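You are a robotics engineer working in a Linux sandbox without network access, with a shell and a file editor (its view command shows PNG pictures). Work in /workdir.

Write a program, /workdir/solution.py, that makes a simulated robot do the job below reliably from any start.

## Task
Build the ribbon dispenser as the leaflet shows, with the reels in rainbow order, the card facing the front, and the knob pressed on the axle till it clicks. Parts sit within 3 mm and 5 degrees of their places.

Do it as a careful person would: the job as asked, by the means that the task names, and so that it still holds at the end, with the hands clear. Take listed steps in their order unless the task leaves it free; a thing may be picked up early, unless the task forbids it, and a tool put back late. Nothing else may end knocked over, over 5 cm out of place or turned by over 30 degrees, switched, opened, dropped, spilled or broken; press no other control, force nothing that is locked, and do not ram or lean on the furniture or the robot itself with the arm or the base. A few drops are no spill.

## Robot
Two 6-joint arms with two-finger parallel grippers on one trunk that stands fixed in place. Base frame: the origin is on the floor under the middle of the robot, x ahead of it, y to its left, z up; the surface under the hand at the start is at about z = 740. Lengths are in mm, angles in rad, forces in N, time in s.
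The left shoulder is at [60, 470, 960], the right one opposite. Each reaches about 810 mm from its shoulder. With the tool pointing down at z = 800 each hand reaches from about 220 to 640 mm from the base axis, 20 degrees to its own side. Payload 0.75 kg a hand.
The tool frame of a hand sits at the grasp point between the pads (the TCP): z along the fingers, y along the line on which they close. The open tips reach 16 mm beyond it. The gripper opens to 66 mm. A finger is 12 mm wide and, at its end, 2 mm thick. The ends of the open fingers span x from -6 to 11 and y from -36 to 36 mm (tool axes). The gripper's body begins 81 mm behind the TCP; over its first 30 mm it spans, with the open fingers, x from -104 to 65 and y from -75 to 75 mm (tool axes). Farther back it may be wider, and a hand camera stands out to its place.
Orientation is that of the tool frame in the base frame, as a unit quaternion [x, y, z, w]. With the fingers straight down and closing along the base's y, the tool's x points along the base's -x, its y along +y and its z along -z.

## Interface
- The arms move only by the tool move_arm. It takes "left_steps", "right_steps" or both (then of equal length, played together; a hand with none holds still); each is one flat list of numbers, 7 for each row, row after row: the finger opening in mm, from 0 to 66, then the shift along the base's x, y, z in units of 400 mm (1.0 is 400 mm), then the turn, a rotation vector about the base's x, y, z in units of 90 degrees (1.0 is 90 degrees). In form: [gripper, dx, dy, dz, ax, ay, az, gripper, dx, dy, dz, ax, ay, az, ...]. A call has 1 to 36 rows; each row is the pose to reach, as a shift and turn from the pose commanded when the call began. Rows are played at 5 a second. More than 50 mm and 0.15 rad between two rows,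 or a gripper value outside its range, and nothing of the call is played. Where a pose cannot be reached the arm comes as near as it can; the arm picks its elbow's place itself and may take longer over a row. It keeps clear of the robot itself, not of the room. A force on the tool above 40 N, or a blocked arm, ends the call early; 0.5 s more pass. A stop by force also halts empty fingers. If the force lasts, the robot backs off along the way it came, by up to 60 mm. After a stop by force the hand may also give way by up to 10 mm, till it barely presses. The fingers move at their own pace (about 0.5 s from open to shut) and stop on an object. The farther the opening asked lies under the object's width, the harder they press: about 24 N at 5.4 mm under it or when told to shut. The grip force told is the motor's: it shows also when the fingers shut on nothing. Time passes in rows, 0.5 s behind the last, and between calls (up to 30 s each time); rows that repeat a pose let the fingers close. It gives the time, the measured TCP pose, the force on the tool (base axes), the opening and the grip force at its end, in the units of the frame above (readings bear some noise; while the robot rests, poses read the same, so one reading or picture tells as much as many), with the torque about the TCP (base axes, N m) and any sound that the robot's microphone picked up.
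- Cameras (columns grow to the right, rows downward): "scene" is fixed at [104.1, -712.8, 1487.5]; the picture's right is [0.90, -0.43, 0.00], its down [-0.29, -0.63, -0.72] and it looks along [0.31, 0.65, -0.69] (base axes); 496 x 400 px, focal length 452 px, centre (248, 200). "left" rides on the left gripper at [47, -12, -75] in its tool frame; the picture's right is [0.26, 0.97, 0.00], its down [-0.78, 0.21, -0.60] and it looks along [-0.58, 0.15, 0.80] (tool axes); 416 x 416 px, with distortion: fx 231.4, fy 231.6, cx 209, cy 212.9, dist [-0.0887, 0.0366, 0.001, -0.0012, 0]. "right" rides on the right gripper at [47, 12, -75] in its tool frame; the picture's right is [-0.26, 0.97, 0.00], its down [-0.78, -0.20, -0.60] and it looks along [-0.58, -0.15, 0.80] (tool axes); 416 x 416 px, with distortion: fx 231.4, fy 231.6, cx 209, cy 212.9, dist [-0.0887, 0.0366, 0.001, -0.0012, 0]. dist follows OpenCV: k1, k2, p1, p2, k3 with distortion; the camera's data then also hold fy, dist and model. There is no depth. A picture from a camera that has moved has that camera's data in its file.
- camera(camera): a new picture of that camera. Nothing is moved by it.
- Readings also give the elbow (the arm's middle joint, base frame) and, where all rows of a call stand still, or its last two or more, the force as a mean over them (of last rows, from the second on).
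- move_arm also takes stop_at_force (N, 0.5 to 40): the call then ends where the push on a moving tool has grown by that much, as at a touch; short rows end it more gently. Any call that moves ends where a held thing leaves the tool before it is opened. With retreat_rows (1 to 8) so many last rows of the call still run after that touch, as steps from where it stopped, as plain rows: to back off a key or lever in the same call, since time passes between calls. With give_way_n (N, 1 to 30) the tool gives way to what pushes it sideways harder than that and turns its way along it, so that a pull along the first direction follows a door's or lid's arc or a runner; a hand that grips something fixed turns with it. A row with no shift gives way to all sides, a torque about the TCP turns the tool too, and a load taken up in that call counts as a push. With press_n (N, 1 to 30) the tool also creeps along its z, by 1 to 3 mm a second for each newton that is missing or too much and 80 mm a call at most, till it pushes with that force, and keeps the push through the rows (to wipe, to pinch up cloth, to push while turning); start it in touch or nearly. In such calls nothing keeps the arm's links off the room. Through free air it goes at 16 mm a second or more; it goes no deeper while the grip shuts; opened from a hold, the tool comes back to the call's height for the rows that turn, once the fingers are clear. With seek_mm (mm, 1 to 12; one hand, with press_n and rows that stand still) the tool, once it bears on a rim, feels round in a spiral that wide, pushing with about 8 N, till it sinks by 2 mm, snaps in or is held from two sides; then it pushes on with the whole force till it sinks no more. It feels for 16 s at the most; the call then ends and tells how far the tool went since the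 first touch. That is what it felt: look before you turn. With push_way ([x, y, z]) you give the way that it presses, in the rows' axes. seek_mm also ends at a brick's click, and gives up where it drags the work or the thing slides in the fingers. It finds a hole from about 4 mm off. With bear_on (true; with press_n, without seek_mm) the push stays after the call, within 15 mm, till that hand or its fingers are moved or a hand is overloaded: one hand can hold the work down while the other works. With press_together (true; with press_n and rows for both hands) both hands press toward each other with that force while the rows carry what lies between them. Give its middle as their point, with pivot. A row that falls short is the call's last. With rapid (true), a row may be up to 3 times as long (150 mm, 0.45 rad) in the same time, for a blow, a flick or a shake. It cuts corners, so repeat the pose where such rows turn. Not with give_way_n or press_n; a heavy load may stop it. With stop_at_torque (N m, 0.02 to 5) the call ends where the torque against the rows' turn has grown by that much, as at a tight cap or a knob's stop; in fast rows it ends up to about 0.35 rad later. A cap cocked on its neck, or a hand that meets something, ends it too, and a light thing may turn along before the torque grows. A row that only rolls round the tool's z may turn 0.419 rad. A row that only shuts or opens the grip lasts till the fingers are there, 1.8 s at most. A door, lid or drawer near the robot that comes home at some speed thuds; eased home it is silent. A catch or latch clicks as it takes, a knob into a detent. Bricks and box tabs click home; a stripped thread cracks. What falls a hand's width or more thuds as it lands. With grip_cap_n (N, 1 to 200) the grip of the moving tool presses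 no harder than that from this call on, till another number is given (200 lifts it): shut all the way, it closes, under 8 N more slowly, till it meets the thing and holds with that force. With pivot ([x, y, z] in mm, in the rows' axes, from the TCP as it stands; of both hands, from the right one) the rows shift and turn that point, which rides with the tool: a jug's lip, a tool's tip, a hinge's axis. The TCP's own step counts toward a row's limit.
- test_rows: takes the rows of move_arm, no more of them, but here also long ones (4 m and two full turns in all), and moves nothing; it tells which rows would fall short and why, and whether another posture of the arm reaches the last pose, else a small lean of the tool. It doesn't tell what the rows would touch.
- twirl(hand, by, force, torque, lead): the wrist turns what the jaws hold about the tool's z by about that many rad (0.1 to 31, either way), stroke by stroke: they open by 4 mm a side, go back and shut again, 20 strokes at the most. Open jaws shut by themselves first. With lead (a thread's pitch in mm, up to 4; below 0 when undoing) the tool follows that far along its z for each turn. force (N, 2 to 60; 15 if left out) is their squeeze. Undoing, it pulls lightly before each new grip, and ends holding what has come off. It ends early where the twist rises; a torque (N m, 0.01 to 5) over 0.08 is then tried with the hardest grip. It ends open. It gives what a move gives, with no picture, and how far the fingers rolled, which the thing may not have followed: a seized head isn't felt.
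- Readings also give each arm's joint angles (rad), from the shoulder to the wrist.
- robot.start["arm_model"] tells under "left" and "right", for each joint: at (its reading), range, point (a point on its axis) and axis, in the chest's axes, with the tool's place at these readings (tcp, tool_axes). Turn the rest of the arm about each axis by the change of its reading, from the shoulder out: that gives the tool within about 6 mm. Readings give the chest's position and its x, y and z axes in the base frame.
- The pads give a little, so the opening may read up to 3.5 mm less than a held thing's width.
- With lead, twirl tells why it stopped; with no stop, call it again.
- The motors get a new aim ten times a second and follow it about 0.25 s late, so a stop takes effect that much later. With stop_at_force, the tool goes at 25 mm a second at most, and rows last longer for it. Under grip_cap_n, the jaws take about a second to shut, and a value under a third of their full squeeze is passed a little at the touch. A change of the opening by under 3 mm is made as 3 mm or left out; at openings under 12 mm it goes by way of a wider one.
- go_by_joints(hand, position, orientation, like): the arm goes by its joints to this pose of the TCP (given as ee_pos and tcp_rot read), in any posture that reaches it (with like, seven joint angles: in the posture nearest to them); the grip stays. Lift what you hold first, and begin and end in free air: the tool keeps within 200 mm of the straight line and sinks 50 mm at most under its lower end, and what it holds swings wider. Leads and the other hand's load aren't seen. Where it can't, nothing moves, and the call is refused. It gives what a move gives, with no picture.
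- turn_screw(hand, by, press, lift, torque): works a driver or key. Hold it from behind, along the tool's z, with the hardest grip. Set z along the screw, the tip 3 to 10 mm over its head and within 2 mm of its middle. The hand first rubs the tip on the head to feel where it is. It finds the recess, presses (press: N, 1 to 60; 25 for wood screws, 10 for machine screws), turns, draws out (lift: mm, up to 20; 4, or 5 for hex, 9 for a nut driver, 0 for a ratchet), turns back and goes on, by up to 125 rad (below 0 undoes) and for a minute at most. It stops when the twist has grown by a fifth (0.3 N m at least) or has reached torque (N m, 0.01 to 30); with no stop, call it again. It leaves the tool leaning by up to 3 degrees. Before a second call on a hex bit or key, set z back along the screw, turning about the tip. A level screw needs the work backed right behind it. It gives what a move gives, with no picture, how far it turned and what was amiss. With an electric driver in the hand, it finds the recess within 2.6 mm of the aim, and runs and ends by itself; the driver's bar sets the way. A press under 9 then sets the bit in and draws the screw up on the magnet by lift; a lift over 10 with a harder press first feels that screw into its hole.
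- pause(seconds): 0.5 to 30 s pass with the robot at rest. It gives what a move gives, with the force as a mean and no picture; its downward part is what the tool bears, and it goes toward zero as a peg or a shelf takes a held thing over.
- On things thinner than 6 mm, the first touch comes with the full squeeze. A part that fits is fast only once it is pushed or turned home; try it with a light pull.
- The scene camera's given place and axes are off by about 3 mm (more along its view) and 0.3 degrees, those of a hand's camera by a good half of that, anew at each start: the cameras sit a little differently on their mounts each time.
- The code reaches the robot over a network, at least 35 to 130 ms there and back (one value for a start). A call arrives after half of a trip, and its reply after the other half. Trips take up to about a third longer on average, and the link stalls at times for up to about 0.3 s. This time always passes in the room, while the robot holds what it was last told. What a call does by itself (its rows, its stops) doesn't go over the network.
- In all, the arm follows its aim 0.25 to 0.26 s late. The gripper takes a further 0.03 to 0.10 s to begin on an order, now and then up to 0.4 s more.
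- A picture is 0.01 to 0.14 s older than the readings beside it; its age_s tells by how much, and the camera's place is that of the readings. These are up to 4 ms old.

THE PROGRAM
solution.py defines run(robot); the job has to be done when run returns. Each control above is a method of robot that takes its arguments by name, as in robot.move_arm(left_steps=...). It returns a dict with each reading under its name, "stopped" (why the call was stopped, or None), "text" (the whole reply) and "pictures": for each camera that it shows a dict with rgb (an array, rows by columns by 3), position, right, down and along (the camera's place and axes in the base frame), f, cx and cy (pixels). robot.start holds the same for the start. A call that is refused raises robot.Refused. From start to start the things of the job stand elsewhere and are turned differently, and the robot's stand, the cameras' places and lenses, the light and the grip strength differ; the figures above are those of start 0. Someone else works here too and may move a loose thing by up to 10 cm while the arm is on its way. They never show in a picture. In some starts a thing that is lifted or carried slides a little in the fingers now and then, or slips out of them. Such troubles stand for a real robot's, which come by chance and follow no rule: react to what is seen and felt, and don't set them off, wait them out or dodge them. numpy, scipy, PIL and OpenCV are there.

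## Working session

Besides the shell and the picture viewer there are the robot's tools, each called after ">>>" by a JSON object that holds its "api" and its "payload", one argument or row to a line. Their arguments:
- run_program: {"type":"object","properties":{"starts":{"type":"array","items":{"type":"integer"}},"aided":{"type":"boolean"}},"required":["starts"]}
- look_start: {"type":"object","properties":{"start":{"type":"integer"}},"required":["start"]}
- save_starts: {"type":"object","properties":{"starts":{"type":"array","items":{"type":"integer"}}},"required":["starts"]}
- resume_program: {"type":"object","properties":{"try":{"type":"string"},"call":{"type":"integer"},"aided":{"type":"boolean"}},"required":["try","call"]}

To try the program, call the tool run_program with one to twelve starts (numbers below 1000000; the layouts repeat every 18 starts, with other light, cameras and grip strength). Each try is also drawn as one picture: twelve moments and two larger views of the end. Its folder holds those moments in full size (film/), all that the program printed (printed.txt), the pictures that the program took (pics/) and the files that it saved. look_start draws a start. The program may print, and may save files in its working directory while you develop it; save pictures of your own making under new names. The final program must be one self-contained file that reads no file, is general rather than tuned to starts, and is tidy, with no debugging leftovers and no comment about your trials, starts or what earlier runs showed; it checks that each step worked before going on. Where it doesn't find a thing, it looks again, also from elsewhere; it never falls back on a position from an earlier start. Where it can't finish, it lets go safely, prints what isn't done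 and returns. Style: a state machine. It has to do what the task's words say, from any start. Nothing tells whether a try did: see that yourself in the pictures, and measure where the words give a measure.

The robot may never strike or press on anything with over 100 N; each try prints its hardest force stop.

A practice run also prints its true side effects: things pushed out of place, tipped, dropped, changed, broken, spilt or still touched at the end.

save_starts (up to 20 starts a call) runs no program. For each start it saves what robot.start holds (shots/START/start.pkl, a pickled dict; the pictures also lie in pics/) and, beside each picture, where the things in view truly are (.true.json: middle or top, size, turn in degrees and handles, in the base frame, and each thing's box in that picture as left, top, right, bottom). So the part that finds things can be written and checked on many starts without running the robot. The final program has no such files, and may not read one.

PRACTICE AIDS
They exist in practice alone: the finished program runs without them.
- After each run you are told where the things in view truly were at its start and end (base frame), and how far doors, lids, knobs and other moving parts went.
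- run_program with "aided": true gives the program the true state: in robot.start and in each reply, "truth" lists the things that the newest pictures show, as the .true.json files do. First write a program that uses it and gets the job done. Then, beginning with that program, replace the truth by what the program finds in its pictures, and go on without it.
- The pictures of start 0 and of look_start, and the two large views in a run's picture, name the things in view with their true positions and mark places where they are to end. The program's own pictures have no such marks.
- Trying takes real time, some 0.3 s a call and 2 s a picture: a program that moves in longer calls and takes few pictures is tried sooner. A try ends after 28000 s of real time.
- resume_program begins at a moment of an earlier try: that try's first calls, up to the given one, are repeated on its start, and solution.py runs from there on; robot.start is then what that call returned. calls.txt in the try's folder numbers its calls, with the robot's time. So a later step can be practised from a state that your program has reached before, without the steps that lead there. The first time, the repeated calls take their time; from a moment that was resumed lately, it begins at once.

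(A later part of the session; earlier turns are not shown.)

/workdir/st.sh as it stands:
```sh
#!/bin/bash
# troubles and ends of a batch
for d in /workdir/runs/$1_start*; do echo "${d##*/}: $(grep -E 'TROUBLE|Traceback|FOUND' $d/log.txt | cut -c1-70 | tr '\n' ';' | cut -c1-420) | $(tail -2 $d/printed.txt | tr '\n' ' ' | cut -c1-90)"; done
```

```bash
cd /workdir; ./st.sh 037 | cut -c1-250 | grep TROUBLE; awk '/===== put pink/{f=1} f' runs/037_start34/log.txt | grep -v "fit STAND" | sed 's/  */ /g' | cut -c1-125 | head -62
```

```text
037_start31: [1129] TROUBLE the axle does not go through;[1249] TROUBLE the axle does not go through;[1372] TROUBLE the axle does not go through; | The dispenser is built. calls 1647 sim 1860 s, real 1369 s 
037_start33: [118] TROUBLE the left arm was stopped;[150] FOUND [534.7 208.5 770.5] r[ 68.9 -65.2 -69.5]; | The dispenser is built. calls 1407 sim 1765 s, real 939 s 
037_start34: [519] TROUBLE the pink reel does not sit right;[550] TROUBLE the fingers do not get round the pink reel;[585] TROUBLE the fingers do not get round the pink reel;[620] TROUBLE the fingers do not get round the pink reel;[655] TROUBLE the f
037_start36: [1150] TROUBLE the knob did not click;[1180] TROUBLE the knob is not where it was;[1206] TROUBLE the knob is not where it was;[1238] FOUND [514.5 135.9 751. ] r[   3.3   -7.9 -108.5];[1312] TROUBLE the knob did not click;[1342] TROUBLE t
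037_start38: [1100] TROUBLE the axle is astray; | The dispenser is built. calls 1362 sim 1653 s, real 935 s 
037_start41: [979] TROUBLE the axle does not come to its hole; | The dispenser is built. calls 1328 sim 1687 s, real 899 s 
[481] ===== put pink reel t=608 real 295
[482] travel left [479.6 7.3 869.2] margin 32 err [ 1.6 2.2 -4.7] r[0.4 0.1 0.1]
[483] travel right [344. -85.8 920.4] margin 12 err [ 0. -5.3 -4.9] r[-0.7 0.3 -0.7]
[485] fit REEL score 0.87 n 158 moved [ 0.1 -0.3 -0.5] r[-0.5 -0. 0. ] sd [0.6 0.5 0.2] r[5.6 0.6 0.6] 0.02s
[487] fit REEL score 0.77 n 71 moved [0. 0.3 0.2] r[ 0.1 -0.1 -0.1] sd [0.1 0.2 0.5] r[0.6 0.2 0.2] 0.12s
[487] fit REEL score 0.87 n 158 moved [-0. 0.1 -0.2] r[0. 0. 0.] sd [0.5 0.4 0.2] r[0.9 0.6 0.6] 0.04s
[488] glide left by [ 1.4 -2.4 -4.8] err [-0.9 0.7 -1. ] r[0.2 0.3 0. ] lead [-0.8 -2.8 5.7] F [0.8 0.1 3.9] w 13.3
[489] glide left by [ 2. -0.7 -8. ] err [-1.2 -0.1 -0.3] r[ 0.3 0.5 -0.1] lead [-0. -2.3 5.5] F [-1. 1. 3.1] w 13.3
[490] glide left by [ 2.2 0.1 -7.7] err [ 0.1 -1.7 0.2] r[-0.2 -0.4 -0.1] lead [-0.5 -0.8 5.2] F [ 3.3 -3.2 3.3] w 13.3
[493] fit REEL score 0.87 n 72 moved [ 0. -0.1 0.3] r[-0. -0.1 -0.1] sd [0.1 0.2 0.4] r[0.6 0.2 0.2] 0.05s
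[493] fit REEL score 0.88 n 134 moved [ 0. 0. -0.1] r[ 0. 0. -0.] sd [0.5 0.4 0.2] r[0.9 0.6 0.6] 0.02s
[494] glide left by [ 1.1 1.7 -4.8] err [-1.2 -2. -0. ] r[-0.2 -0.2 -0.4] lead [0.8 0.5 5.3] F [ 3.3 -3.1 3.8] w 13.3
[495] glide left by [ 1.8 2.1 -4.7] err [-1.1 -1.5 0. ] r[-0.1 -0.2 -0.1] lead [1.3 0.9 5.3] F [ 2.8 -2.9 3.9] w 13.3
[496] glide left by [ 1.7 1.6 -4.8] err [-0.6 -0.8 0.5] r[-0. -0.3 -0. ] lead [1.5 0.9 4.8] F [ 4.2 -3.8 3.3] w 13.3
[499] fit REEL score 0.85 n 72 moved [ 0. -0.1 0.3] r[-0. -0.1 -0. ] sd [0.1 0.2 0.4] r[0.6 0.2 0.2] 0.02s
[499] fit REEL score 0.89 n 112 moved [ 0. 0.1 -0.4] r[ 0. 0.1 -0. ] sd [0.5 0.4 0.2] r[0.9 0.6 0.6] 0.02s
[500] glide left by [ 1.4 0.8 -3.3] err [-2. 1.2 -3.3] r[0.4 0.4 0.1] lead [ 3. -0.6 8.3] F [-8.8 6.6 1.4] w 13.3
[501] glide left by [ 2. -1.2 0. ] err [-2. 1.4 -1.7] r[ 0.2 0.6 -0. ] lead [ 3.9 -1.3 8.2] F [-5.6 4.6 2.3] w 13.3
[502] glide left by [ 2. -1.4 -1.6] err [-0.7 0.9 -2. ] r[0.2 0.4 0. ] lead [ 3.3 -1.4 9.2] F [-2.3 1.4 3.2] w 13.3
[502] GATE pink reel [-0.9 1. 17.9]
[502] DOWN pink reel [-0.9 1. 17.9]
[502] ===== let_go pink reel t=631 real 310
[503] grip left 19.3 -> 19.4 0.1 hand moved [-0.3 0.1 -0.8] r[ 0.2 -0.1 -0.1]
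[504] glide left by [ 0. 0. 10.] err [ -1.5 2.7 -11.1] r[0.8 0.6 0. ] lead [ 6.1 -5. 33.3] F [-2.6 2.7 -3.8] w 19.4
[505] glide left by [ 1.5 -2.7 23.1] err [ -1.9 1.8 -10. ] r[ 0.5 0.7 -0.1] lead [ 6.6 -5.1 39. ] F [-2.3 1.4 -5.5] w 19.4
[506] glide left by [ 0. 0. 50.] err [-0.3 0.3 -0.3] r[-0.1 -0.1 0.1] lead [ 4.4 -3.3 38.6] F [-1.7 0.5 -5.8] w 65.9
[506] ===== confirm pink reel t=637 real 313
[508] SEATED pink reel right [[62 88]]
[509] travel right [ 260. -400. 990.] margin 86 err [ 2.4 1.2 -5.1] r[-0.5 0.7 0.2]
[511] travel left [342.9 86.8 921.8] margin 14 err [ 1.1 1.2 -18. ] r[1.9 0.9 0.1]
[513] SEATED pink reel left [[50 92]]
[514] travel left [384.9 59.8 972.2] margin 118 err [-3.5 2.8 -8.5] r[ 1. 0.6 -0.2]
[516] SEATED pink reel left [[37 89]]
[517] travel left [410.7 43.2 990.2] margin 49 err [-3.5 2.2 -8.9] r[ 0.6 0.7 -0. ]
[519] SEATED pink reel left [[35 86]]
[519] TROUBLE the pink reel does not sit right
[519] ===== recover pink reel t=654 real 320
[520] travel left [260. 400. 990.] margin 86 err [ 1. -1.3 -4. ] r[ 0.6 0.6 -0.4]
[522] travel right [ 260. -400. 990.] margin 86 err [-0.3 -0.3 -5.1] r[-0.5 0.9 0.1]
[524] travel left [342.8 52.7 978.3] margin 101 err [-1.5 4.8 -8.5] r[1. 0.9 0.6]
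[527] travel left [260. 400. 990.] margin 86 err [ 1. -2.3 -3.4] r[ 0.4 0.8 -0.3]
[529] travel left [345.2 350.7 949.3] margin 66 err [-0.9 0.8 1. ] r[-0.2 0.1 0.5]
[531] fit LEFT_MAT score 0.95 n 613 moved [ 0.8 0.8 -0.2] r[-0. -0. 0.] sd [0.2 0.2 0.3] r[0.1 0.1 0.1] 0.04s
[532] travel left [260. 400. 990.] margin 86 err [-3.2 1.3 -8.9] r[ 0.7 1.7 -0.4]
[534] travel right [ 351.4 -302.8 951.5] margin 89 err [-4.4 -2. -3.7] r[-0.3 0.7 -0.2]
[536] fit RIGHT_MAT score 0.89 n 1062 moved [ 0.2 -0.4 -0.3] r[-0. -0. 0.1] sd [0.3 0.2 0.5] r[0.1 0.1 0.1] 0.09s
[537] travel right [ 260. -400. 990.] margin 86 err [ 1. 0.8 -3.8] r[-0.2 0.7 0.6]
[538] ===== choose pink reel t=682 real 329
[538] ===== take pink reel t=682 real 329
[539] travel left [490.9 8.3 878.4] margin 21 err [-1.7 5.2 -8.5] r[1.2 1. 0. ]
[541] fit REEL score 0.70 n 32 moved [ 0. -1.2 0.3] r[0. 1.2 2.1] sd [0.4 0.7 1.1] r[1.5 0.8 0.7] 0.09s
[542] glide left by [ 1.1 -6.1 -24.3] err [ 3.4 -2.5 5.1] r[-0.8 -0.7 -0.1] lead [-1.4 -2.7 3.5] F [ 3.2 -3.2 3.9] w 19.8
[544] fit REEL score 0.66 n 100 moved [-1.1 0.5 -0.6] r[-0. 3.4 0.7] sd [0.2 0.6 0.8] r[1.5 0.5 0.4] 0.08s
[545] glide left by [ -4.2 2.7 -21.1] err [-0. -0.1 -0.6] r[ 0.2 -0. -0.2] lead [-1.3 -2.7 4.2] F [ 4.1 -2.8 4.2] w 19.8
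[546] glide left by [ 0. 0.1 -4.2] err [-0. -0.6 -0.2] r[0. 0.1 0.3] lead [-1.2 -2. 4.3] F [ 3.6 -2.9 4.2] w 19.8
[547] glide left by [ 0. 0.6 -4.1] err [-1.1 0.3 -1.8] r[0.1 0.2 0.4] lead [-0.1 -2.6 6. ] F [ 3.6 -2.9 2.7] w 19.8
[548] glide left by [ 1.1 -0.3 -2.4] err [-0.3 -0. -0.4] r[-0. -0.1 -0.1] lead [-0.3 -2.5 5.4] F [ 2.9 -1.3 3.5] w 19.8
[549] glide left by [ 0.3 0. -3.8] err [ 0. -0.2 3.3] r[-0.1 -0.2 -0. ] lead [-0.5 -2.4 1.9] F [ 4.6 -0.6 9.6] w 19.4
[550] glide left by [-0. 0.2 -7.6] err [ 0.7 -0.8 7.5] r[-0.4 -0.4 0.2] lead [-1. -1.7 -3.7] F [-0.5 4.3 11.9] w 19.1
[550] TROUBLE the fingers do not get round the pink reel
[550] ===== recover pink reel t=697 real 335
[551] grip left 25.1 -> 24.5 0.1 hand moved [-0.1 -0.3 -0.1] r[-0.1 -0.1 0. ]
```

```bash
cd /workdir; ls; wc -l src/*; cat build.py | head -80; cat st.sh sm.sh rg.sh
```

```text
ba0.py
ba1.py
ba2.py
base.py
build.py
crop.py
dev.py
dry.py
e1.py
e2.py
e3.py
e4.py
e5.py
e6.py
kits.py
lib.py
models.py
mont.py
off.py
pics
plot.py
rg.sh
runs
sheet.py
shots
sm.sh
solution.py
src
src_bak1
src_bak2
src_bak3
st.sh
start0
t1.py
t10.py
t11.py
t12.py
t13.py
t14.py
t15.py
t16.py
t17.py
t18.py
t19.py
t2.py
t20.py
t21.py
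t22.py
t23.py
t24.py
t25.py
t26.py
t27.py
t28.py
t29.py
t3.py
t30.py
t31.py
t32.py
t33.py
t34.py
t35.py
t36.py
t4.py
t40.py
t41.py
t42.py
t5.py
t6.py
t7.py
t8.py
t9.py
tmp
vis.py
x1.py
x2.py
x3.py
xlib.py
  180 src/a_geometry.py
  198 src/b_shapes.py
  192 src/c_vision.py
   72 src/d_survey.py
  224 src/e_arm.py
  202 src/f_plan.py
  188 src/g_scene.py
  689 src/h_job.py
 1945 total
import sys,glob
"python3 build.py [final | dev [extra.py] [KEY=VALUE ...]]"
src='\n\n'.join(open(f).read() for f in sorted(glob.glob('/workdir/src/*.py')))
if sys.argv[1]!='final':
    src+=open('/workdir/dev.py').read()
    for a in sys.argv[2:]:
        src+='\n'+(open(a).read() if a.endswith('.py') else a)+'\n'
compile(src,'solution.py','exec')
open('/workdir/solution.py','w').write(src); print(len(src.split('\n')),'lines')
#!/bin/bash
# troubles and ends of a batch
for d in /workdir/runs/$1_start*; do echo "${d##*/}: $(grep -E 'TROUBLE|Traceback|FOUND' $d/log.txt | cut -c1-70 | tr '\n' ';' | cut -c1-420) | $(tail -2 $d/printed.txt | tr '\n' ' ' | cut -c1-90)"; done
#!/bin/bash
# summary of a run's log
grep -E "SEATED|GATE|DOWN|SWE|SWAY|TIP|\] AT |REPLY|===== (drag|rec|find)|Trouble|TROUBLE|NOTE" $1/log.txt | cut -c1-150 | tail -${2:-60}
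#!/bin/bash
awk -F'[][]' -v a=$2 -v b=$3 '$2>=a && $2<=b' $1/log.txt | grep -v -E "${4:-xxxx}" | sed 's/  */ /g' | cut -c1-${5:-140} | head -70
```

```bash
cd /workdir; cat src/h_job.py
```

```text
# ---------------------------------------------------------------- the job

OVER_STAND, PATIENCE = TABLE + 92, 5
ASIDES = [(0, 0), (0, -1.5), (0, 0), (2, -1), (-2, -1), (0, 2), (3, 0), (-3, 0), (0, -3), (0, 0)]
RAINBOW = {'red': (161, 51, 52), 'orange': (207, 115, 44), 'yellow': (224, 173, 60), 'green': (64, 102, 49),
           'teal': (66, 143, 140), 'blue': (56, 85, 145), 'purple': (104, 65, 123), 'pink': (190, 110, 130)}


def hues(colours):
    """Colours without their brightness, and without the cast that they have in common."""
    logs = np.log(np.array(colours, float) + 8)
    logs -= logs.mean(1, keepdims=True)
    return logs - logs.mean(0)


def viewpoint(arm, target, distance, heading, tilt):
    """The hand's pose that has the target in the half of the picture that the fingers leave free."""
    T = hand_turn(heading * DEG, tilt * DEG)
    return shift(*(target - apply(T @ arm.mount, unit([0, -0.45, 1]) * distance))) @ T


class Job:
    """The state machine.  Each state is a method that returns the next one."""

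    def __init__(self, robot):
        self.rig = Rig(robot)
        self.scene, self.survey = Scene(self.rig), self.rig.survey
        self.left, self.right = self.rig.arms
        self.todo, self.hold, self.troubles = list(self.scene.parts), None, 0

    def run(self, state):
        while state:
            try:
                state = self.enter(state)
            except (Trouble, self.rig.robot.Refused) as trouble:
                print(f'Trouble: {trouble}.')
                log('TROUBLE', trouble)
                self.troubles += 1
                state = self.recover if self.troubles <= PATIENCE else self.give_up

    def enter(self, state):
        return state()

    @property
    def stand(self):
        return self.survey.place('stand')

    def park(self, arm):
        arm.travel(shift(260, 400 * arm.side, 990) @ hand_turn(0, 0))
        arm.restate()

    def use(self, arm):
        """Clears the other arm out of the way."""
        if arm.other.hand[1, 3] * arm.other.side < 380:
            self.park(arm.other)
        return arm

    # ------------------------------------------------------------ looking

    def overviews(self, arm):
        for x, y, distance, heading, tilt in ((470, 170, 470, -15, 22), (480, 300, 430, 0, 22), (450, 30, 400, -35, 25),
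                                              (540, 230, 380, -5, 30), (440, -60, 380, -45, 30)):
            target = np.array([x + 30 * (arm.side < 0), y * arm.side - 60 * (arm.side < 0), TABLE])
            yield viewpoint(arm, target, distance, heading * arm.side, tilt)

    def viewpoints(self, arm, target, distance):
        """Poses from which the arm can look at a target, the easiest first."""
        away = target - shoulder(arm.side)
        outward = np.arctan2(away[1], away[0]) / DEG
        views = [(abs(aside) / 3 + abs(tilt - 20), viewpoint(arm, target, distance, outward + aside, tilt))
                 for aside in range(-75, 76, 15) for tilt in range(0, 51, 10)]
        limit = self.survey.place('left mat')[0, 3] + 110
        return [T for _, T in sorted(views, key=lambda view: view[0])
                if margin(arm.side, T) > 10 and T[2, 3] > 860 and T[0, 3] < limit
                and not TRUNK.hides((T @ arm.mount)[:3, 3], np.array([[target[0] - 60, target[1], TABLE]]), 0)[0]]

    def middle(self, name):
        return apply(self.survey.place(name), PLACES[name].middle)

    def round_about(self, arm, target, distance):
        """Three poses from which the arm sees a target from different sides."""
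        views = self.viewpoints(arm, target, distance)
        chosen = views[:1]
        while 0 < len(chosen) < 3:
            chosen.append(max(views, key=lambda T: min(norm(offset(T, other)[:3]) for other in chosen)))
        return chosen

    def side_views(self, arm, part, target, hands=()):
        """Three poses, clear of the given hands, from which the arm sees a part at a target slantwise."""
        middle, faces = apply(target, part.shape.middle), (target @ part.kind.hold)[:3, 1]

        def room(T):
            return min([100] + [apart(arm.side, T, hand) for hand in hands])

        def worth(T):
            sight = unit(middle - apply(T, arm.mount[:3, 3]))
            return room(T) / 300 + sight[2] / 2 - abs(abs(unit(sight * (1, 1, 0)) @ faces) - 0.78)

        views = [T for T in self.viewpoints(arm, middle + Z * 25, 300) if room(T) > 45]
        return sorted(views, key=worth, reverse=True)[:12:5]

    def see(self, arm, name):
        """Takes a picture and finds a place in it."""
        picture = arm.look()
        if not self.scene.locate(arm, picture, name):
            raise Trouble(f'the {name} is not where it was')
        return picture

    def look_around(self):
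        for arm in self.rig.arms:
            self.park(arm)
        for arm in self.rig.arms:
            mat = arm.name + ' mat'
            for T in self.overviews(arm):
                arm.travel(T)
                picture = arm.look()
                for name in (mat, 'stand'):
                    if name not in self.scene.found:
                        self.scene.search(arm, picture, name)
                if mat in self.scene.found:
                    break
            else:
                raise Trouble(f'the {mat} was not found')
            self.park(arm)
        if 'stand' not in self.scene.found:
            self.find('stand')
        return self.calibrate

    def calibrate(self):
        """Looks at the mats and the stand from several sides, and tells the reels by their colours."""
        colours = {reel: [] for reel in self.scene.reels}
        for arm in self.rig.arms:
            for name, distance in ((arm.name + ' mat', 280), ('stand', 260)):
                for T in self.round_about(arm, self.middle(name), distance):
                    arm.travel(T)
                    picture = arm.look()
                    if (self.scene.locate(arm, picture, name) or self.scene.search(arm, picture, name)) and name == 'left mat':
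                        for reel in colours:
                            colours[reel] += self.scene.ribbon_colour(arm, picture, reel)
            self.park(arm)
        if not all(colours.values()):
            raise Trouble('not all reels were seen')
        seen = hues([np.median(samples, 0) for samples in colours.values()])
        order = linear_sum_assignment(norm(hues(list(RAINBOW.values()))[:, None] - seen, axis=2) ** 2)[1]
        reels = self.todo[:8] = [self.scene.reels[k] for k in order]
        for k, (colour, reel) in enumerate(zip(RAINBOW, reels)):
            reel.name, reel.seat = f'{colour} reel', shift(PITCH * (k - 3.5), AXLE_Y, AXLE_Z)
        reels[0].kind = reels[-1].kind = END_REEL_KIND
        return self.choose

    def find(self, name):
        """Looks for a place that may have been moved, from near by and then from afar."""
        arms = [arm for arm in self.rig.arms if name in ('stand', arm.name + ' mat') and not self.tied(arm)]
        for arm in sorted(arms, key=lambda arm: len(arm.load)):
            near = self.round_about(arm, self.middle(name), 320) if name in self.scene.found else []
            for T in near + list(self.overviews(arm)):
                arm.travel(T)
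                picture = arm.look()
                self.survey.loosen(name, 6, 2)
                if self.scene.locate(arm, picture, name) or self.scene.search(arm, picture, name):
                    return self.park(arm)
            self.park(arm)
        if arms:
            raise Trouble(f'the {name} was not found')

    # ------------------------------------------------------------ the order of work

    def ease(self, part):
        """The function that gives, for poses of the stand, the margin with which a part can be put in."""
        grips = [part.grip] if part.holder is part.arm else [grip for _, grip in part.kind.takes(part.arm.side, self.scene.pose(part))]
        if not grips:
            raise Trouble(f'the {part.name} is out of reach')
        holds = [hold for _, hold in part.kind.puts([grip.tilt for grip in grips])]

        def margins(stands):
            best = np.max([part.kind.ease(part.arm.side, stands @ part.seat, hold, part.kind.stations) for hold in holds], 0)
            if part is self.scene.knob:
                return np.minimum(best, np.max([AXLE_KIND.ease(-1, stands @ self.scene.axle.seat, grip.hold) for grip in BACKINGS], 0))
            return best
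        return margins

    def choose(self):
        if not self.todo:
            return self.finish
        part = self.todo[0]
        if part.holder is None:
            return self.seek
        if part.holder is not part.arm:
            return self.take if self.captive(part) or self.ease(part)(self.stand) >= 0 else self.drag_stand
        if part.grip.tilt is None:
            return self.hand_over
        if self.ease(part)(self.stand) < -12 and not self.captive(part):
            return self.drag_stand
        self.hold = part.kind.best_put(part.arm.side, self.stand @ part.seat, part.grip.tilt)[1]
        return {self.scene.axle: self.thread, self.scene.knob: self.mount_knob}.get(part, self.put)

    def drag_stand(self):
        """Drags the stand by an end plate to where the hands reach it."""
        floor = Floor(self.survey.place('left mat'), self.survey.place('right mat'))
        sides = [arm.side for arm in self.rig.arms if not len(arm.load)]
        side, hold, end = plan_drag(floor, self.stand, [self.ease(part) for part in self.todo], sides)
        arm = self.use(self.left if side > 0 else self.right)
        arm.opening = WIDE
        arm.travel(raised(self.stand @ hold, 100))
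        for height in (60, 42):
            self.survey.loosen('stand', 2, 1)
            self.see(arm, 'stand')
            arm.glide(raised(self.stand @ hold, height))
        arm.lower(self.stand @ hold, 0, 7)
        arm.pinch(PLATE_WIDTH + 1.5, 'stand')
        self.survey.loosen('stand', 2, 2)
        self.scene.locate(arm, arm.look(), 'stand')
        grip, now = inv(self.stand) @ arm.hand, np.r_[self.stand[:2, 3], yaw_of(self.stand)]
        d = np.r_[end[:2] - now[:2], wrapped(end[2] - now[2])]
        try:
            for share in np.linspace(0, 1, int(norm(d * [1, 1, 150]) / 30) + 2):
                arm.glide(flat_pose(*(now + d * share), HEIGHTS['stand'] + 3) @ grip)
            arm.glide(flat_pose(*end, HEIGHTS['stand']) @ grip)
        finally:
            self.survey.put('stand', arm.hand @ inv(grip), 4, 3)
        arm.grip(WIDE)
        arm.rise(12, 30, 60, 100)
        self.see(arm, 'stand')
        return self.choose

    # ------------------------------------------------------------ taking a part

    def reach_for(self, part, grip, slack=None):
        """Brings the open fingers down round a part, and shuts them.  To a stray part they go along their own line."""
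        arm, stray = part.arm, part.holder is None
        along = (self.scene.pose(part) @ grip.hold)[:3, 2]
        slant = (along / along[2] - Z) * stray

        def goal(height=0):
            T = self.scene.pose(part)
            return shift(*(Z + slant) * height) @ (T if stray else flat_pose(T[0, 3], T[1, 3], yaw_of(T), T[2, 3])) @ grip.hold

        arm.opening = WIDE
        arm.travel(raised(goal(42), max(part.kind.lift, 60) - 42))
        for height in (42, 26):
            if not stray:
                self.survey.loosen(part.holder, *((4, 1) if height > 30 else (0.3, 0.1)))
            picture = arm.look() if stray else self.see(arm, part.holder)
            if not self.scene.inspect(arm, picture, part, spread(1.5, 1.5 + stray)):
                if part is self.todo[0] and (self.troubles > 1 or not self.captive(part)):
                    self.scene.leave(part, None)
                raise Trouble(f'the {part.name} is not where it was')
            if height < 30 or slack:
                arm.opening = min(grip.width + (slack or 20), WIDE)
            arm.glide(goal(height))
        if not arm.lower(goal(), 0, 5, slant):
            raise Trouble(f'the fingers do not get round the {part.name}')
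        arm.pinch(grip.width, part.name)

    def lift(self, part, grip):
        """Lifts a part that has been gripped, and looks how it hangs in the fingers."""
        arm = part.arm
        self.scene.grasp(part, arm, grip)
        if not self.captive(part):
            arm.rise(10, 25, part.kind.lift)
        self.scene.inspect_held(arm, arm.look(), part, 1.5, 1)
        return self.choose

    def take(self):
        part = self.todo[0]
        kind, side = part.kind, self.use(part.arm).side
        takes = [(cost + kind.best_put(side, self.stand @ part.seat, grip.tilt)[0], grip)
                 for cost, grip in kind.takes(side, self.scene.pose(part))]
        if not takes:
            raise Trouble(f'the {part.name} is out of reach')
        grip = min(takes, key=lambda take: take[0])[1]
        self.reach_for(part, grip, kind.slack if part.holder == 'stand' else None)
        return self.lift(part, grip)

    # ------------------------------------------------------------ a part that has gone astray

    def seek(self):
        """Looks for a part that has fallen or been moved, where it last was and then round about."""
        part = self.todo[0]
        last = apply(part.at, part.shape.middle)
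        for aside in np.r_[[(0, 0)], circle(0, 0, 1.6 * SEEK_RADIUS, 6)]:
            spot, shots = np.r_[last[:2] + aside, TABLE + 20], []
            arm = self.use(self.left if spot[1] > 0 else self.right)
            for T in self.round_about(arm, spot, 260):
                arm.travel(T)
                picture = arm.look()
                for name in PLACES:
                    self.scene.locate(arm, picture, name)
                shots.append((arm.camera, picture))
            if self.scene.hunt(part, shots, spot):
                log('FOUND', show(part.at))
                return self.pick_up
        raise Trouble(f'the {part.name} was not found')

    def pick_up(self):
        """Picks up a stray part with a grip that has room, with one that does to put it in if there is any."""
        part, options = self.todo[0], []
        for arm in self.rig.arms if len(part.kind.stations) == 1 else [part.arm]:
            for grip in part.kind.grips():
                T = part.at @ grip.hold
                ease = part.kind.ease(arm.side, part.at, grip.hold)
                if T[2, 2] < -0.6 and ease > -5:
                    cost = 70 * T[2, 2] + 40 * (grip.tilt is None) + 10 * (arm is not part.arm) - min(ease, 20)
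                    cost += RANDOM.uniform(0, 2 + 10 * self.troubles)
                    for slack in (20, 8):
                        room = self.scene.room(*swept_by_hand(T, min(grip.width + slack, WIDE)))
                        if room > 0:
                            options.append((cost - 15 * min(room, 3) - slack / 2, arm, grip, slack))
        if not options:
            raise Trouble(f'no hand gets at the {part.name}')
< truncated lines 311-387 >
...) - apply(target, feet)) @ self.stand[:3, :3]

    def foot(self, part):
        return apply(self.scene.pose(part), part.shape.middle) + Z * (part.shape.low - part.shape.middle)

    # ------------------------------------------------------------ putting a part in from above

    def lean(self, part):
        """The side to which a divider leans as it goes in, so that its tab enters corner first; 0 for other parts."""
        if part.kind is not DIVIDER_KIND:
            return 0
        hands = {side: self.carried_to(part, self.stand @ part.seat @ leaning(side)) for side in (-1, 1)}
        return max(hands, key=lambda side: min(margin(part.arm.side, raised(hands[side], 70)), 20) - 10 * hands[side][2, 2])

    def centre(self, part, target):
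        """Swings a part to hang right over the target.  True if it does."""
        for _ in range(5):
            miss = self.miss(part, target) * (1, 1, 0)
            log('GATE', part.name, self.miss(part, target).mean(0))
            if (np.abs(miss[:, :2]) < part.kind.play).all():
                return True
            foot, skew = self.foot(part), offset(part.arm.hand, self.carried_to(part, target))[2]
            part.arm.glide(swayed(about(foot, Z * skew) @ part.arm.hand, foot, self.stand[:3, :3] @ -miss.mean(0)))
        return False

    def sink(self, part, target, height):
        """Lowers a part to a height over the target.  Where it bears on a rim, the wrist rocks it.  True if it is down."""
        arm, goal = part.arm, self.carried_to(part, target)
        for reach in (0, 5, 9):
            if reach:
                sways = np.outer([0.5, 1, 0.5, 0, -0.5, -1, -0.5, 0, 0], reach * goal[:3, 1])
                log('SWEEP', reach, self.miss(part, target).mean(0))
                arm.rock(raised(goal, arm.hand[2, 3] - goal[2, 3] - 3), self.foot(part), sways)
                log('SWEPT', self.miss(part, target).mean(0))
            arm.lower(goal, height)
            if arm.hand[2, 3] - goal[2, 3] < max(height, 0) + 3:
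                return True
        return False

    def slide_in(self, part, target, side):
        """Dips a leaning divider's low corner into the slot, slides it to the slot's end, and lowers the other corner."""
        arm, goal = part.arm, self.carried_to(part, target)
        corner = apply(target, TAB_CORNER * (1, side, 1))
        over = swayed(goal, corner, 6.5 * side * self.stand[:3, 1])
        drop = corner[2] - apply(over @ inv(goal), corner)[2]
        if not self.sink(part, target, 3 + drop / 2):
            return False
        log('SWAY', self.miss(part, target).mean(0))
        arm.glide(raised(over, arm.hand[2, 3] - goal[2, 3]))
        arm.lower(raised(over, drop), -3, 3)
        log('SWAYED', self.miss(part, target).mean(0))
        return arm.hand[2, 3] - over[2, 3] - drop < 3.5

    def put(self):
        part = self.todo[0]
        arm, kind, side = part.arm, part.kind, self.lean(part)
        inward = -np.sign(part.seat[0, 3]) * kind.drops

        def target(height=0):
            return self.stand @ shift(inward * (0.3 + max(height - 25, 0) * 0.12)) @ part.seat @ leaning(side)

        def goal(height=0):
            return self.carried_to(part, target(height))

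        self.use(arm).travel(raised(goal(kind.lift), kind.lift))
        for _ in range(4):
            self.post_witness(part, target())
            self.watch(part)
            arm.glide(raised(goal(kind.lift - 12), kind.lift - 12))
            for height, step in ((kind.gate + 26, 9), (kind.gate + 10, 5.5)):
                arm.lower(goal(height), height, step, self.stand[:3, 0] * inward * 0.12)
                self.watch(part)
            arm.lower(goal(), kind.gate)
            if self.centre(part, target()):
                if kind.drops or (self.slide_in(part, target(), side) if side else self.sink(part, target(), -1.5)):
                    log('DOWN', part.name, self.miss(part, target()).mean(0))
                    return self.let_go
            arm.rise(10, kind.lift - (arm.hand[2, 3] - goal()[2, 3]))
        raise Trouble(f'the {part.name} did not go in')

    # ------------------------------------------------------------ the axle and its knob

    def tip(self):
        """Where the axle's tip is, from the mouth of the hole in the right end plate."""
        axle = self.scene.axle
        return apply(inv(self.stand @ axle.seat) @ self.scene.pose(axle), -X * AXLE_LENGTH)

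    def captive(self, part):
        """Whether a part can't be lifted: the axle once it is in the stand, the knob once it is on the axle."""
        if part is self.scene.knob:
            miss = self.miss(part, self.stand @ part.seat).mean(0)
            return miss[0] > -10 and norm(miss[1:]) < 20
        return part is self.scene.axle and self.tip()[0] < 0 and norm(self.tip()[1:]) < 20

    def tied(self, arm):
        return self.todo[0].holder is arm and self.captive(self.todo[0])

    def thread(self):
        """Feeds the axle through the stand.  Where its tip catches, it is drawn back and aimed anew."""
        axle, arm = self.scene.axle, self.right

        def goal(depth, aside=(0, 0)):
            slope = np.cross(-X, np.r_[0, aside]) / max(depth, 60)
            return self.carried_to(axle, self.stand @ axle.seat @ turn(slope) @ shift(AXLE_LENGTH - depth))

        if not self.captive(axle):
            self.use(arm).travel(raised(goal(-31), 60))
        self.post_witness(axle, self.stand @ axle.seat @ shift(70))
        self.watch(axle, 2, 1)
        if not self.captive(axle):
            arm.lower(goal(-31), 0, 12)
            arm.glide(goal(-20))
            self.watch(axle)
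        for aside in ASIDES:
            while -self.tip()[0] < AXLE_LENGTH - 4:
                if self.tip()[0] > 0:
                    for gap in (9, 7, 5.5, 4.5, 4, 3.5, 3, 2.5):
                        arm.glide(goal(-gap))
                        log('TIP', self.tip())
                        if gap < 5 and norm(self.tip()[1:]) < 1.3:
                            break
                    if norm(self.tip()[1:]) > 4:
                        raise Trouble('the axle does not come to its hole')
                    depths = (1, 4, 7)
                else:
                    depths = np.minimum(np.array([6, 12, 18]) - self.tip()[0], AXLE_LENGTH + 2)
                for depth in depths:
                    arm.glide(goal(depth, aside))
                self.watch(axle, 4, 1.5)
                log('TIP', depths[-1], self.tip(), 'stand', show(self.stand))
                if norm(self.tip()[1:]) > 15:
                    raise Trouble('the axle is astray')
                if -self.tip()[0] < depths[-1] - 6:
                    break
            else:
                return self.let_go
            arm.glide(goal(-self.tip()[0] - 12))
            self.watch(axle, 4, 1.5)
        raise Trouble('the axle does not go through')

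    def mount_knob(self):
        """Holds the axle by its head, and sets the knob on its tip."""
        knob, axle, left = self.scene.knob, self.scene.axle, self.left

        def target(gap):
            return self.stand @ knob.seat @ shift(-gap)

        def goal(gap):
            return self.carried_to(knob, target(gap))

        if not self.captive(knob):
            self.use(left).travel(raised(goal(34), 38))
            self.post_witness(knob, raised(target(34), 20))
            self.watch(knob, 2, 1)
            self.park(self.right)
        self.reach_for(axle, max(BACKINGS, key=lambda grip: min(AXLE_KIND.ease(-1, self.stand @ axle.seat, grip.hold), 20)))
        if not self.captive(knob):
            self.watch(knob, 2, 1)
            left.lower(goal(26), 0, 6, self.stand[:3, 0] * -0.2)
            self.watch(knob)
            for gap in (22, 19, 18, 17, 16.5, 16, 15.5, 15):
                left.glide(goal(gap))
                log('TIP', self.miss(knob, target(0)).mean(0))
                if gap < 20 and norm(self.miss(knob, target(gap)).mean(0)[1:]) < 1.2:
                    break
            for gap in (12, 8, 4):
                left.glide(goal(gap))
                log('TIP', self.miss(knob, target(0)).mean(0), 'right', apply(inv(self.stand), self.right.hand[:3, 3]))
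        return self.press

    def press(self):
        """Presses the hands together, harder and harder till the knob clicks, and keeps them on the axle's line."""
        arms, along, clicks = self.rig.arms, self.stand[:3, 0], self.rig.clicks
        readings, commands = ({arm: getattr(arm, name) for arm in arms} for name in ('reading', 'command'))
        for force in np.r_[8:24:3, 24:35]:
            paths = {}
            for arm in arms:
                astray = offset(arm.reading, readings[arm])
                advance = np.clip((force + arm.force @ along * arm.side) * 0.4, 0, 4) * (norm(arm.force) < 35)
                astray[3:] += along * (advance * arm.side / 0.7 - astray[3:] @ along)
                paths[arm] = [moved(arm.command, astray * 0.7)] * 3
            whole = self.rig.play(paths)
            log('TIP', force, self.miss(self.scene.knob, self.stand @ self.scene.knob.seat).mean(0), 'right', apply(inv(self.stand), self.right.hand[:3, 3]), self.left.force @ self.stand[:3, :3], self.right.force @ self.stand[:3, :3], [showd(offset(readings[arm], arm.reading))[-18:] for arm in arms], [offset(commands[arm], arm.command)[3:] @ self.stand[:3, :3] for arm in arms])
            if not whole or self.rig.clicks > clicks:
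                break
        if whole:
            eased = {arm: shift(*offset(readings[arm], arm.reading)[3:] - 2 * arm.side * along) @ commands[arm] for arm in arms}
            self.rig.play({arm: [between(arm.command, eased[arm], share) for share in (0.3, 0.6, 0.8, 1, 1)] for arm in arms})
        log('TIP eased', self.miss(self.scene.knob, self.stand @ self.scene.knob.seat).mean(0), 'right', apply(inv(self.stand), self.right.hand[:3, 3]), self.left.force @ self.stand[:3, :3], self.right.force @ self.stand[:3, :3])
        for arm in arms:
            arm.learn(1)
        if self.rig.clicks == clicks:
            if self.captive(self.scene.knob):
                self.scene.leave(self.scene.knob, 'stand')
                self.scene.knob.at = self.scene.knob.seat @ shift(-3)
            raise Trouble('the knob did not click')
        self.scene.axle.at = self.scene.axle.seat
        self.survey.put('stand', shift(*self.stand[:3, :3] @ self.miss(self.scene.knob, self.stand @ self.scene.knob.seat).mean(0)) @ self.stand, 4, 2)
        self.draw_out(self.right, AXLE_KIND.slack)
        return self.let_go

    # ------------------------------------------------------------ after a part is in

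    def draw_out(self, arm, slack):
        """Opens the fingers a little, and lifts them clear of the stand."""
        arm.grip(min(arm.width + slack, WIDE))
        arm.rise(10, max(22, OVER_STAND - arm.hand[2, 3]))
        arm.opening = WIDE
        arm.rise(50)

    def let_go(self):
        part = self.todo[0]
        part.holder, part.at = 'stand', part.kind.like(part.seat, inv(self.stand) @ self.scene.pose(part))
        self.draw_out(part.arm, part.kind.slack)
        return self.confirm

    def confirm(self):
        """Looks whether the part has come to rest in its seat or otherwise.  If otherwise, it is put in again."""
        part = self.todo[0]
        rests, scores = [part.at] + [part.seat @ T for T in part.kind.mishaps], []
        self.survey.loosen('stand', 3, 1)
        for view in [None] + self.side_views(part.arm, part, self.stand @ part.seat):
            arm = part.arm.other if view is None else self.use(part.arm)
            if view is not None:
                arm.travel(view)
            picture = arm.look()
            if self.scene.locate(arm, picture, 'stand'):
                scores += self.scene.compare(arm, picture, part, rests)
            mean = np.mean(scores, 0) if scores else np.zeros(len(rests))
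            log('SEATED', part.name, arm.name, (np.array(scores[-1:]) * 100).astype(int))
            if mean[0] > max(0.6, mean[1:].max() + 0.08):
                break
        if mean[0] < max(0.45, mean.max() - 0.05):
            part.at = rests[mean.argmax()]
            raise Trouble(f'the {part.name} does not sit right')
        self.todo.pop(0)
        self.troubles = 0
        return self.choose

    def finish(self):
        for arm in self.rig.arms:
            self.park(arm)
        print('The dispenser is built.')

    # ------------------------------------------------------------ trouble

    def withdraw(self, arm):
        """Brings a hand to its resting place, with the part that it holds."""
        part = self.todo[0]
        if part.holder is arm and arm.empty:
            self.scene.leave(part, 'stand' if self.captive(part) else None)
        if self.tied(arm):
            return
        if part.holder is not arm:
            if arm.hand[2, 3] < OVER_STAND + 20:
                self.draw_out(arm, 6)
            arm.opening = WIDE
        elif arm.hand[2, 3] < OVER_STAND + 50:
            if part is self.scene.knob and norm(self.miss(part, self.stand @ part.seat).mean(0)) < 25:
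                arm.glide(self.carried_to(part, self.stand @ part.seat @ shift(-30)))
            arm.rise(10, OVER_STAND + 60 - arm.hand[2, 3])
        self.park(arm)

    def recover(self):
        """Draws the hands back, and looks for the stand and the mats anew."""
        for arm in self.rig.arms:
            self.withdraw(arm)
        if self.todo[0].seat is None:
            return self.look_around
        for name in PLACES:
            self.find(name)
        return self.choose

    def set_down(self, part):
        """Lets go of a part where it is if the stand bears it, and else on a free spot of a mat or the table."""
        arm = part.arm
        if not self.captive(part):
            points = apply(arm.hand @ part.at, part.shape.points[::5])
            moves = [shift(x - arm.hand[0, 3], y * arm.side - arm.hand[1, 3], TABLE + MAT_TOP - points[:, 2].min())
                     for x in range(340, 500, 20) for y in range(-60, 440, 20)]
            goal = max(moves, key=lambda T: min(margin(arm.side, T @ arm.hand), self.scene.room(apply(T, points) + Z * 20))) @ arm.hand
            self.use(arm).travel(raised(goal, 60))
            arm.lower(goal, -MAT_TOP, 5)
        self.scene.leave(part, None)
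        self.draw_out(arm, part.kind.slack)

    def give_up(self):
        """Puts down what is in hand, clears the hands and tells what is left."""
        part = self.todo[0]
        for arm in self.rig.arms:
            try:
                self.withdraw(arm)
                if part.holder is arm:
                    self.set_down(part)
                    self.park(arm)
            except (Trouble, self.rig.robot.Refused) as trouble:
                print(f'The {arm.name} hand is not clear: {trouble}.')
        print('Not done:', ', '.join(part.name for part in self.todo) + '.')


def run(robot):
    job = Job(robot)
    job.run(job.look_around)
```

```bash
cd /workdir; sed -n 308,390p src/h_job.py
```

```text
                            options.append((cost - 15 * min(room, 3) - slack / 2, arm, grip, slack))
        if not options:
            raise Trouble(f'no hand gets at the {part.name}')
        _, part.arm, grip, slack = min(options, key=lambda option: option[0])
        log('PICK', len(options), _, part.arm.name, grip.width, grip.tilt, slack, show(part.at @ grip.hold))
        self.use(part.arm)
        self.reach_for(part, grip, slack)
        return self.lift(part, grip)

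    def hand_over(self):
        """Passes a part to the other hand, which takes it by its faces."""
        part = self.todo[0]
        giver, taker = part.arm, part.arm.other
        place, grip = plan_handover(giver.side, part.at, part.kind)
        log('MEET', show(place), grip.tilt, show(place @ inv(part.at)), show(place @ grip.hold))

        def goal(back):
            return self.scene.pose(part) @ grip.hold @ shift(z=-back)

        self.park(giver)
        self.use(giver).travel(place @ inv(part.at))
        taker.opening = WIDE
        taker.travel(goal(70))
        try:
            for back, doubt in ((50, spread(5, 4)), (32, spread(1.5, 1.5))):
                taker.glide(goal(back))
                if not self.scene.inspect(taker, taker.look(), part, doubt):
                    raise Trouble(f'the {part.name} is not seen in the other hand')
            taker.opening = grip.width + 24
            for back in (30, 22, 15, 10, 6, 3, 0, 0):
                taker.glide(goal(back))
            taker.pinch(grip.width, part.name)
            self.scene.grasp(part, taker, grip)
        finally:
            free = part.arm.other
            free.grip(WIDE)
            start = free.hand
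            for back in (10, 25, 70):
                free.glide(start @ shift(z=-back))
        self.scene.inspect_held(taker, taker.look(), part, 3, 2)
        self.park(giver)
        self.park(taker)
        return self.choose

    # ------------------------------------------------------------ a part in the hand

    def post_witness(self, part, target):
        """Brings the other hand to where its camera sees from the side how a part hangs in the fingers."""
        arm = part.arm.other
        for T in self.side_views(arm, part, target, (part.arm.hand, self.carried_to(part, target))):
            if not arm.way_to(T):
                continue
            arm.travel(T)
            picture = arm.look()
            self.survey.loosen('stand', 2, 1)
            if self.scene.locate(arm, picture, 'stand') and self.scene.inspect_held(arm, picture, part, 8, 5):
                return

    def watch(self, part, shifts=0.5, turns=0.3):
        """Has both cameras find the stand, which may have moved by so much, and the part in the hand."""
        self.survey.loosen('stand', shifts, turns)
        pictures = {arm: arm.look() for arm in (part.arm, part.arm.other)}
        if part.arm.empty:
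            raise Trouble(f'the {part.name} is not in the hand')
        if not any([self.scene.locate(arm, picture, 'stand') for arm, picture in pictures.items()]):
            self.survey.loosen('stand', 5, 2)
            if not any([self.scene.locate(arm, picture, 'stand') for arm, picture in pictures.items()]):
                raise Trouble('the stand is not where it was')
        for arm, picture in pictures.items():
            self.scene.inspect_held(arm, picture, part)

    def carried_to(self, part, target):
        """The pose of the hand that has the part at a target, held about as planned."""
        return part.kind.like(target, target @ self.hold @ part.at) @ inv(part.at)

    def miss(self, part, target):
        """How far each corner of the part's bottom lies from where it would at the target, along the stand's axes."""
        now = part.kind.like(self.scene.pose(part), target)
        feet = part.shape.corners[part.shape.corners[:, 2] == part.shape.low[2]]
        return (apply(now, feet) - apply(target, feet)) @ self.stand[:3, :3]

    def foot(self, part):
        return apply(self.scene.pose(part), part.shape.middle) + Z * (part.shape.low - part.shape.middle)
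```

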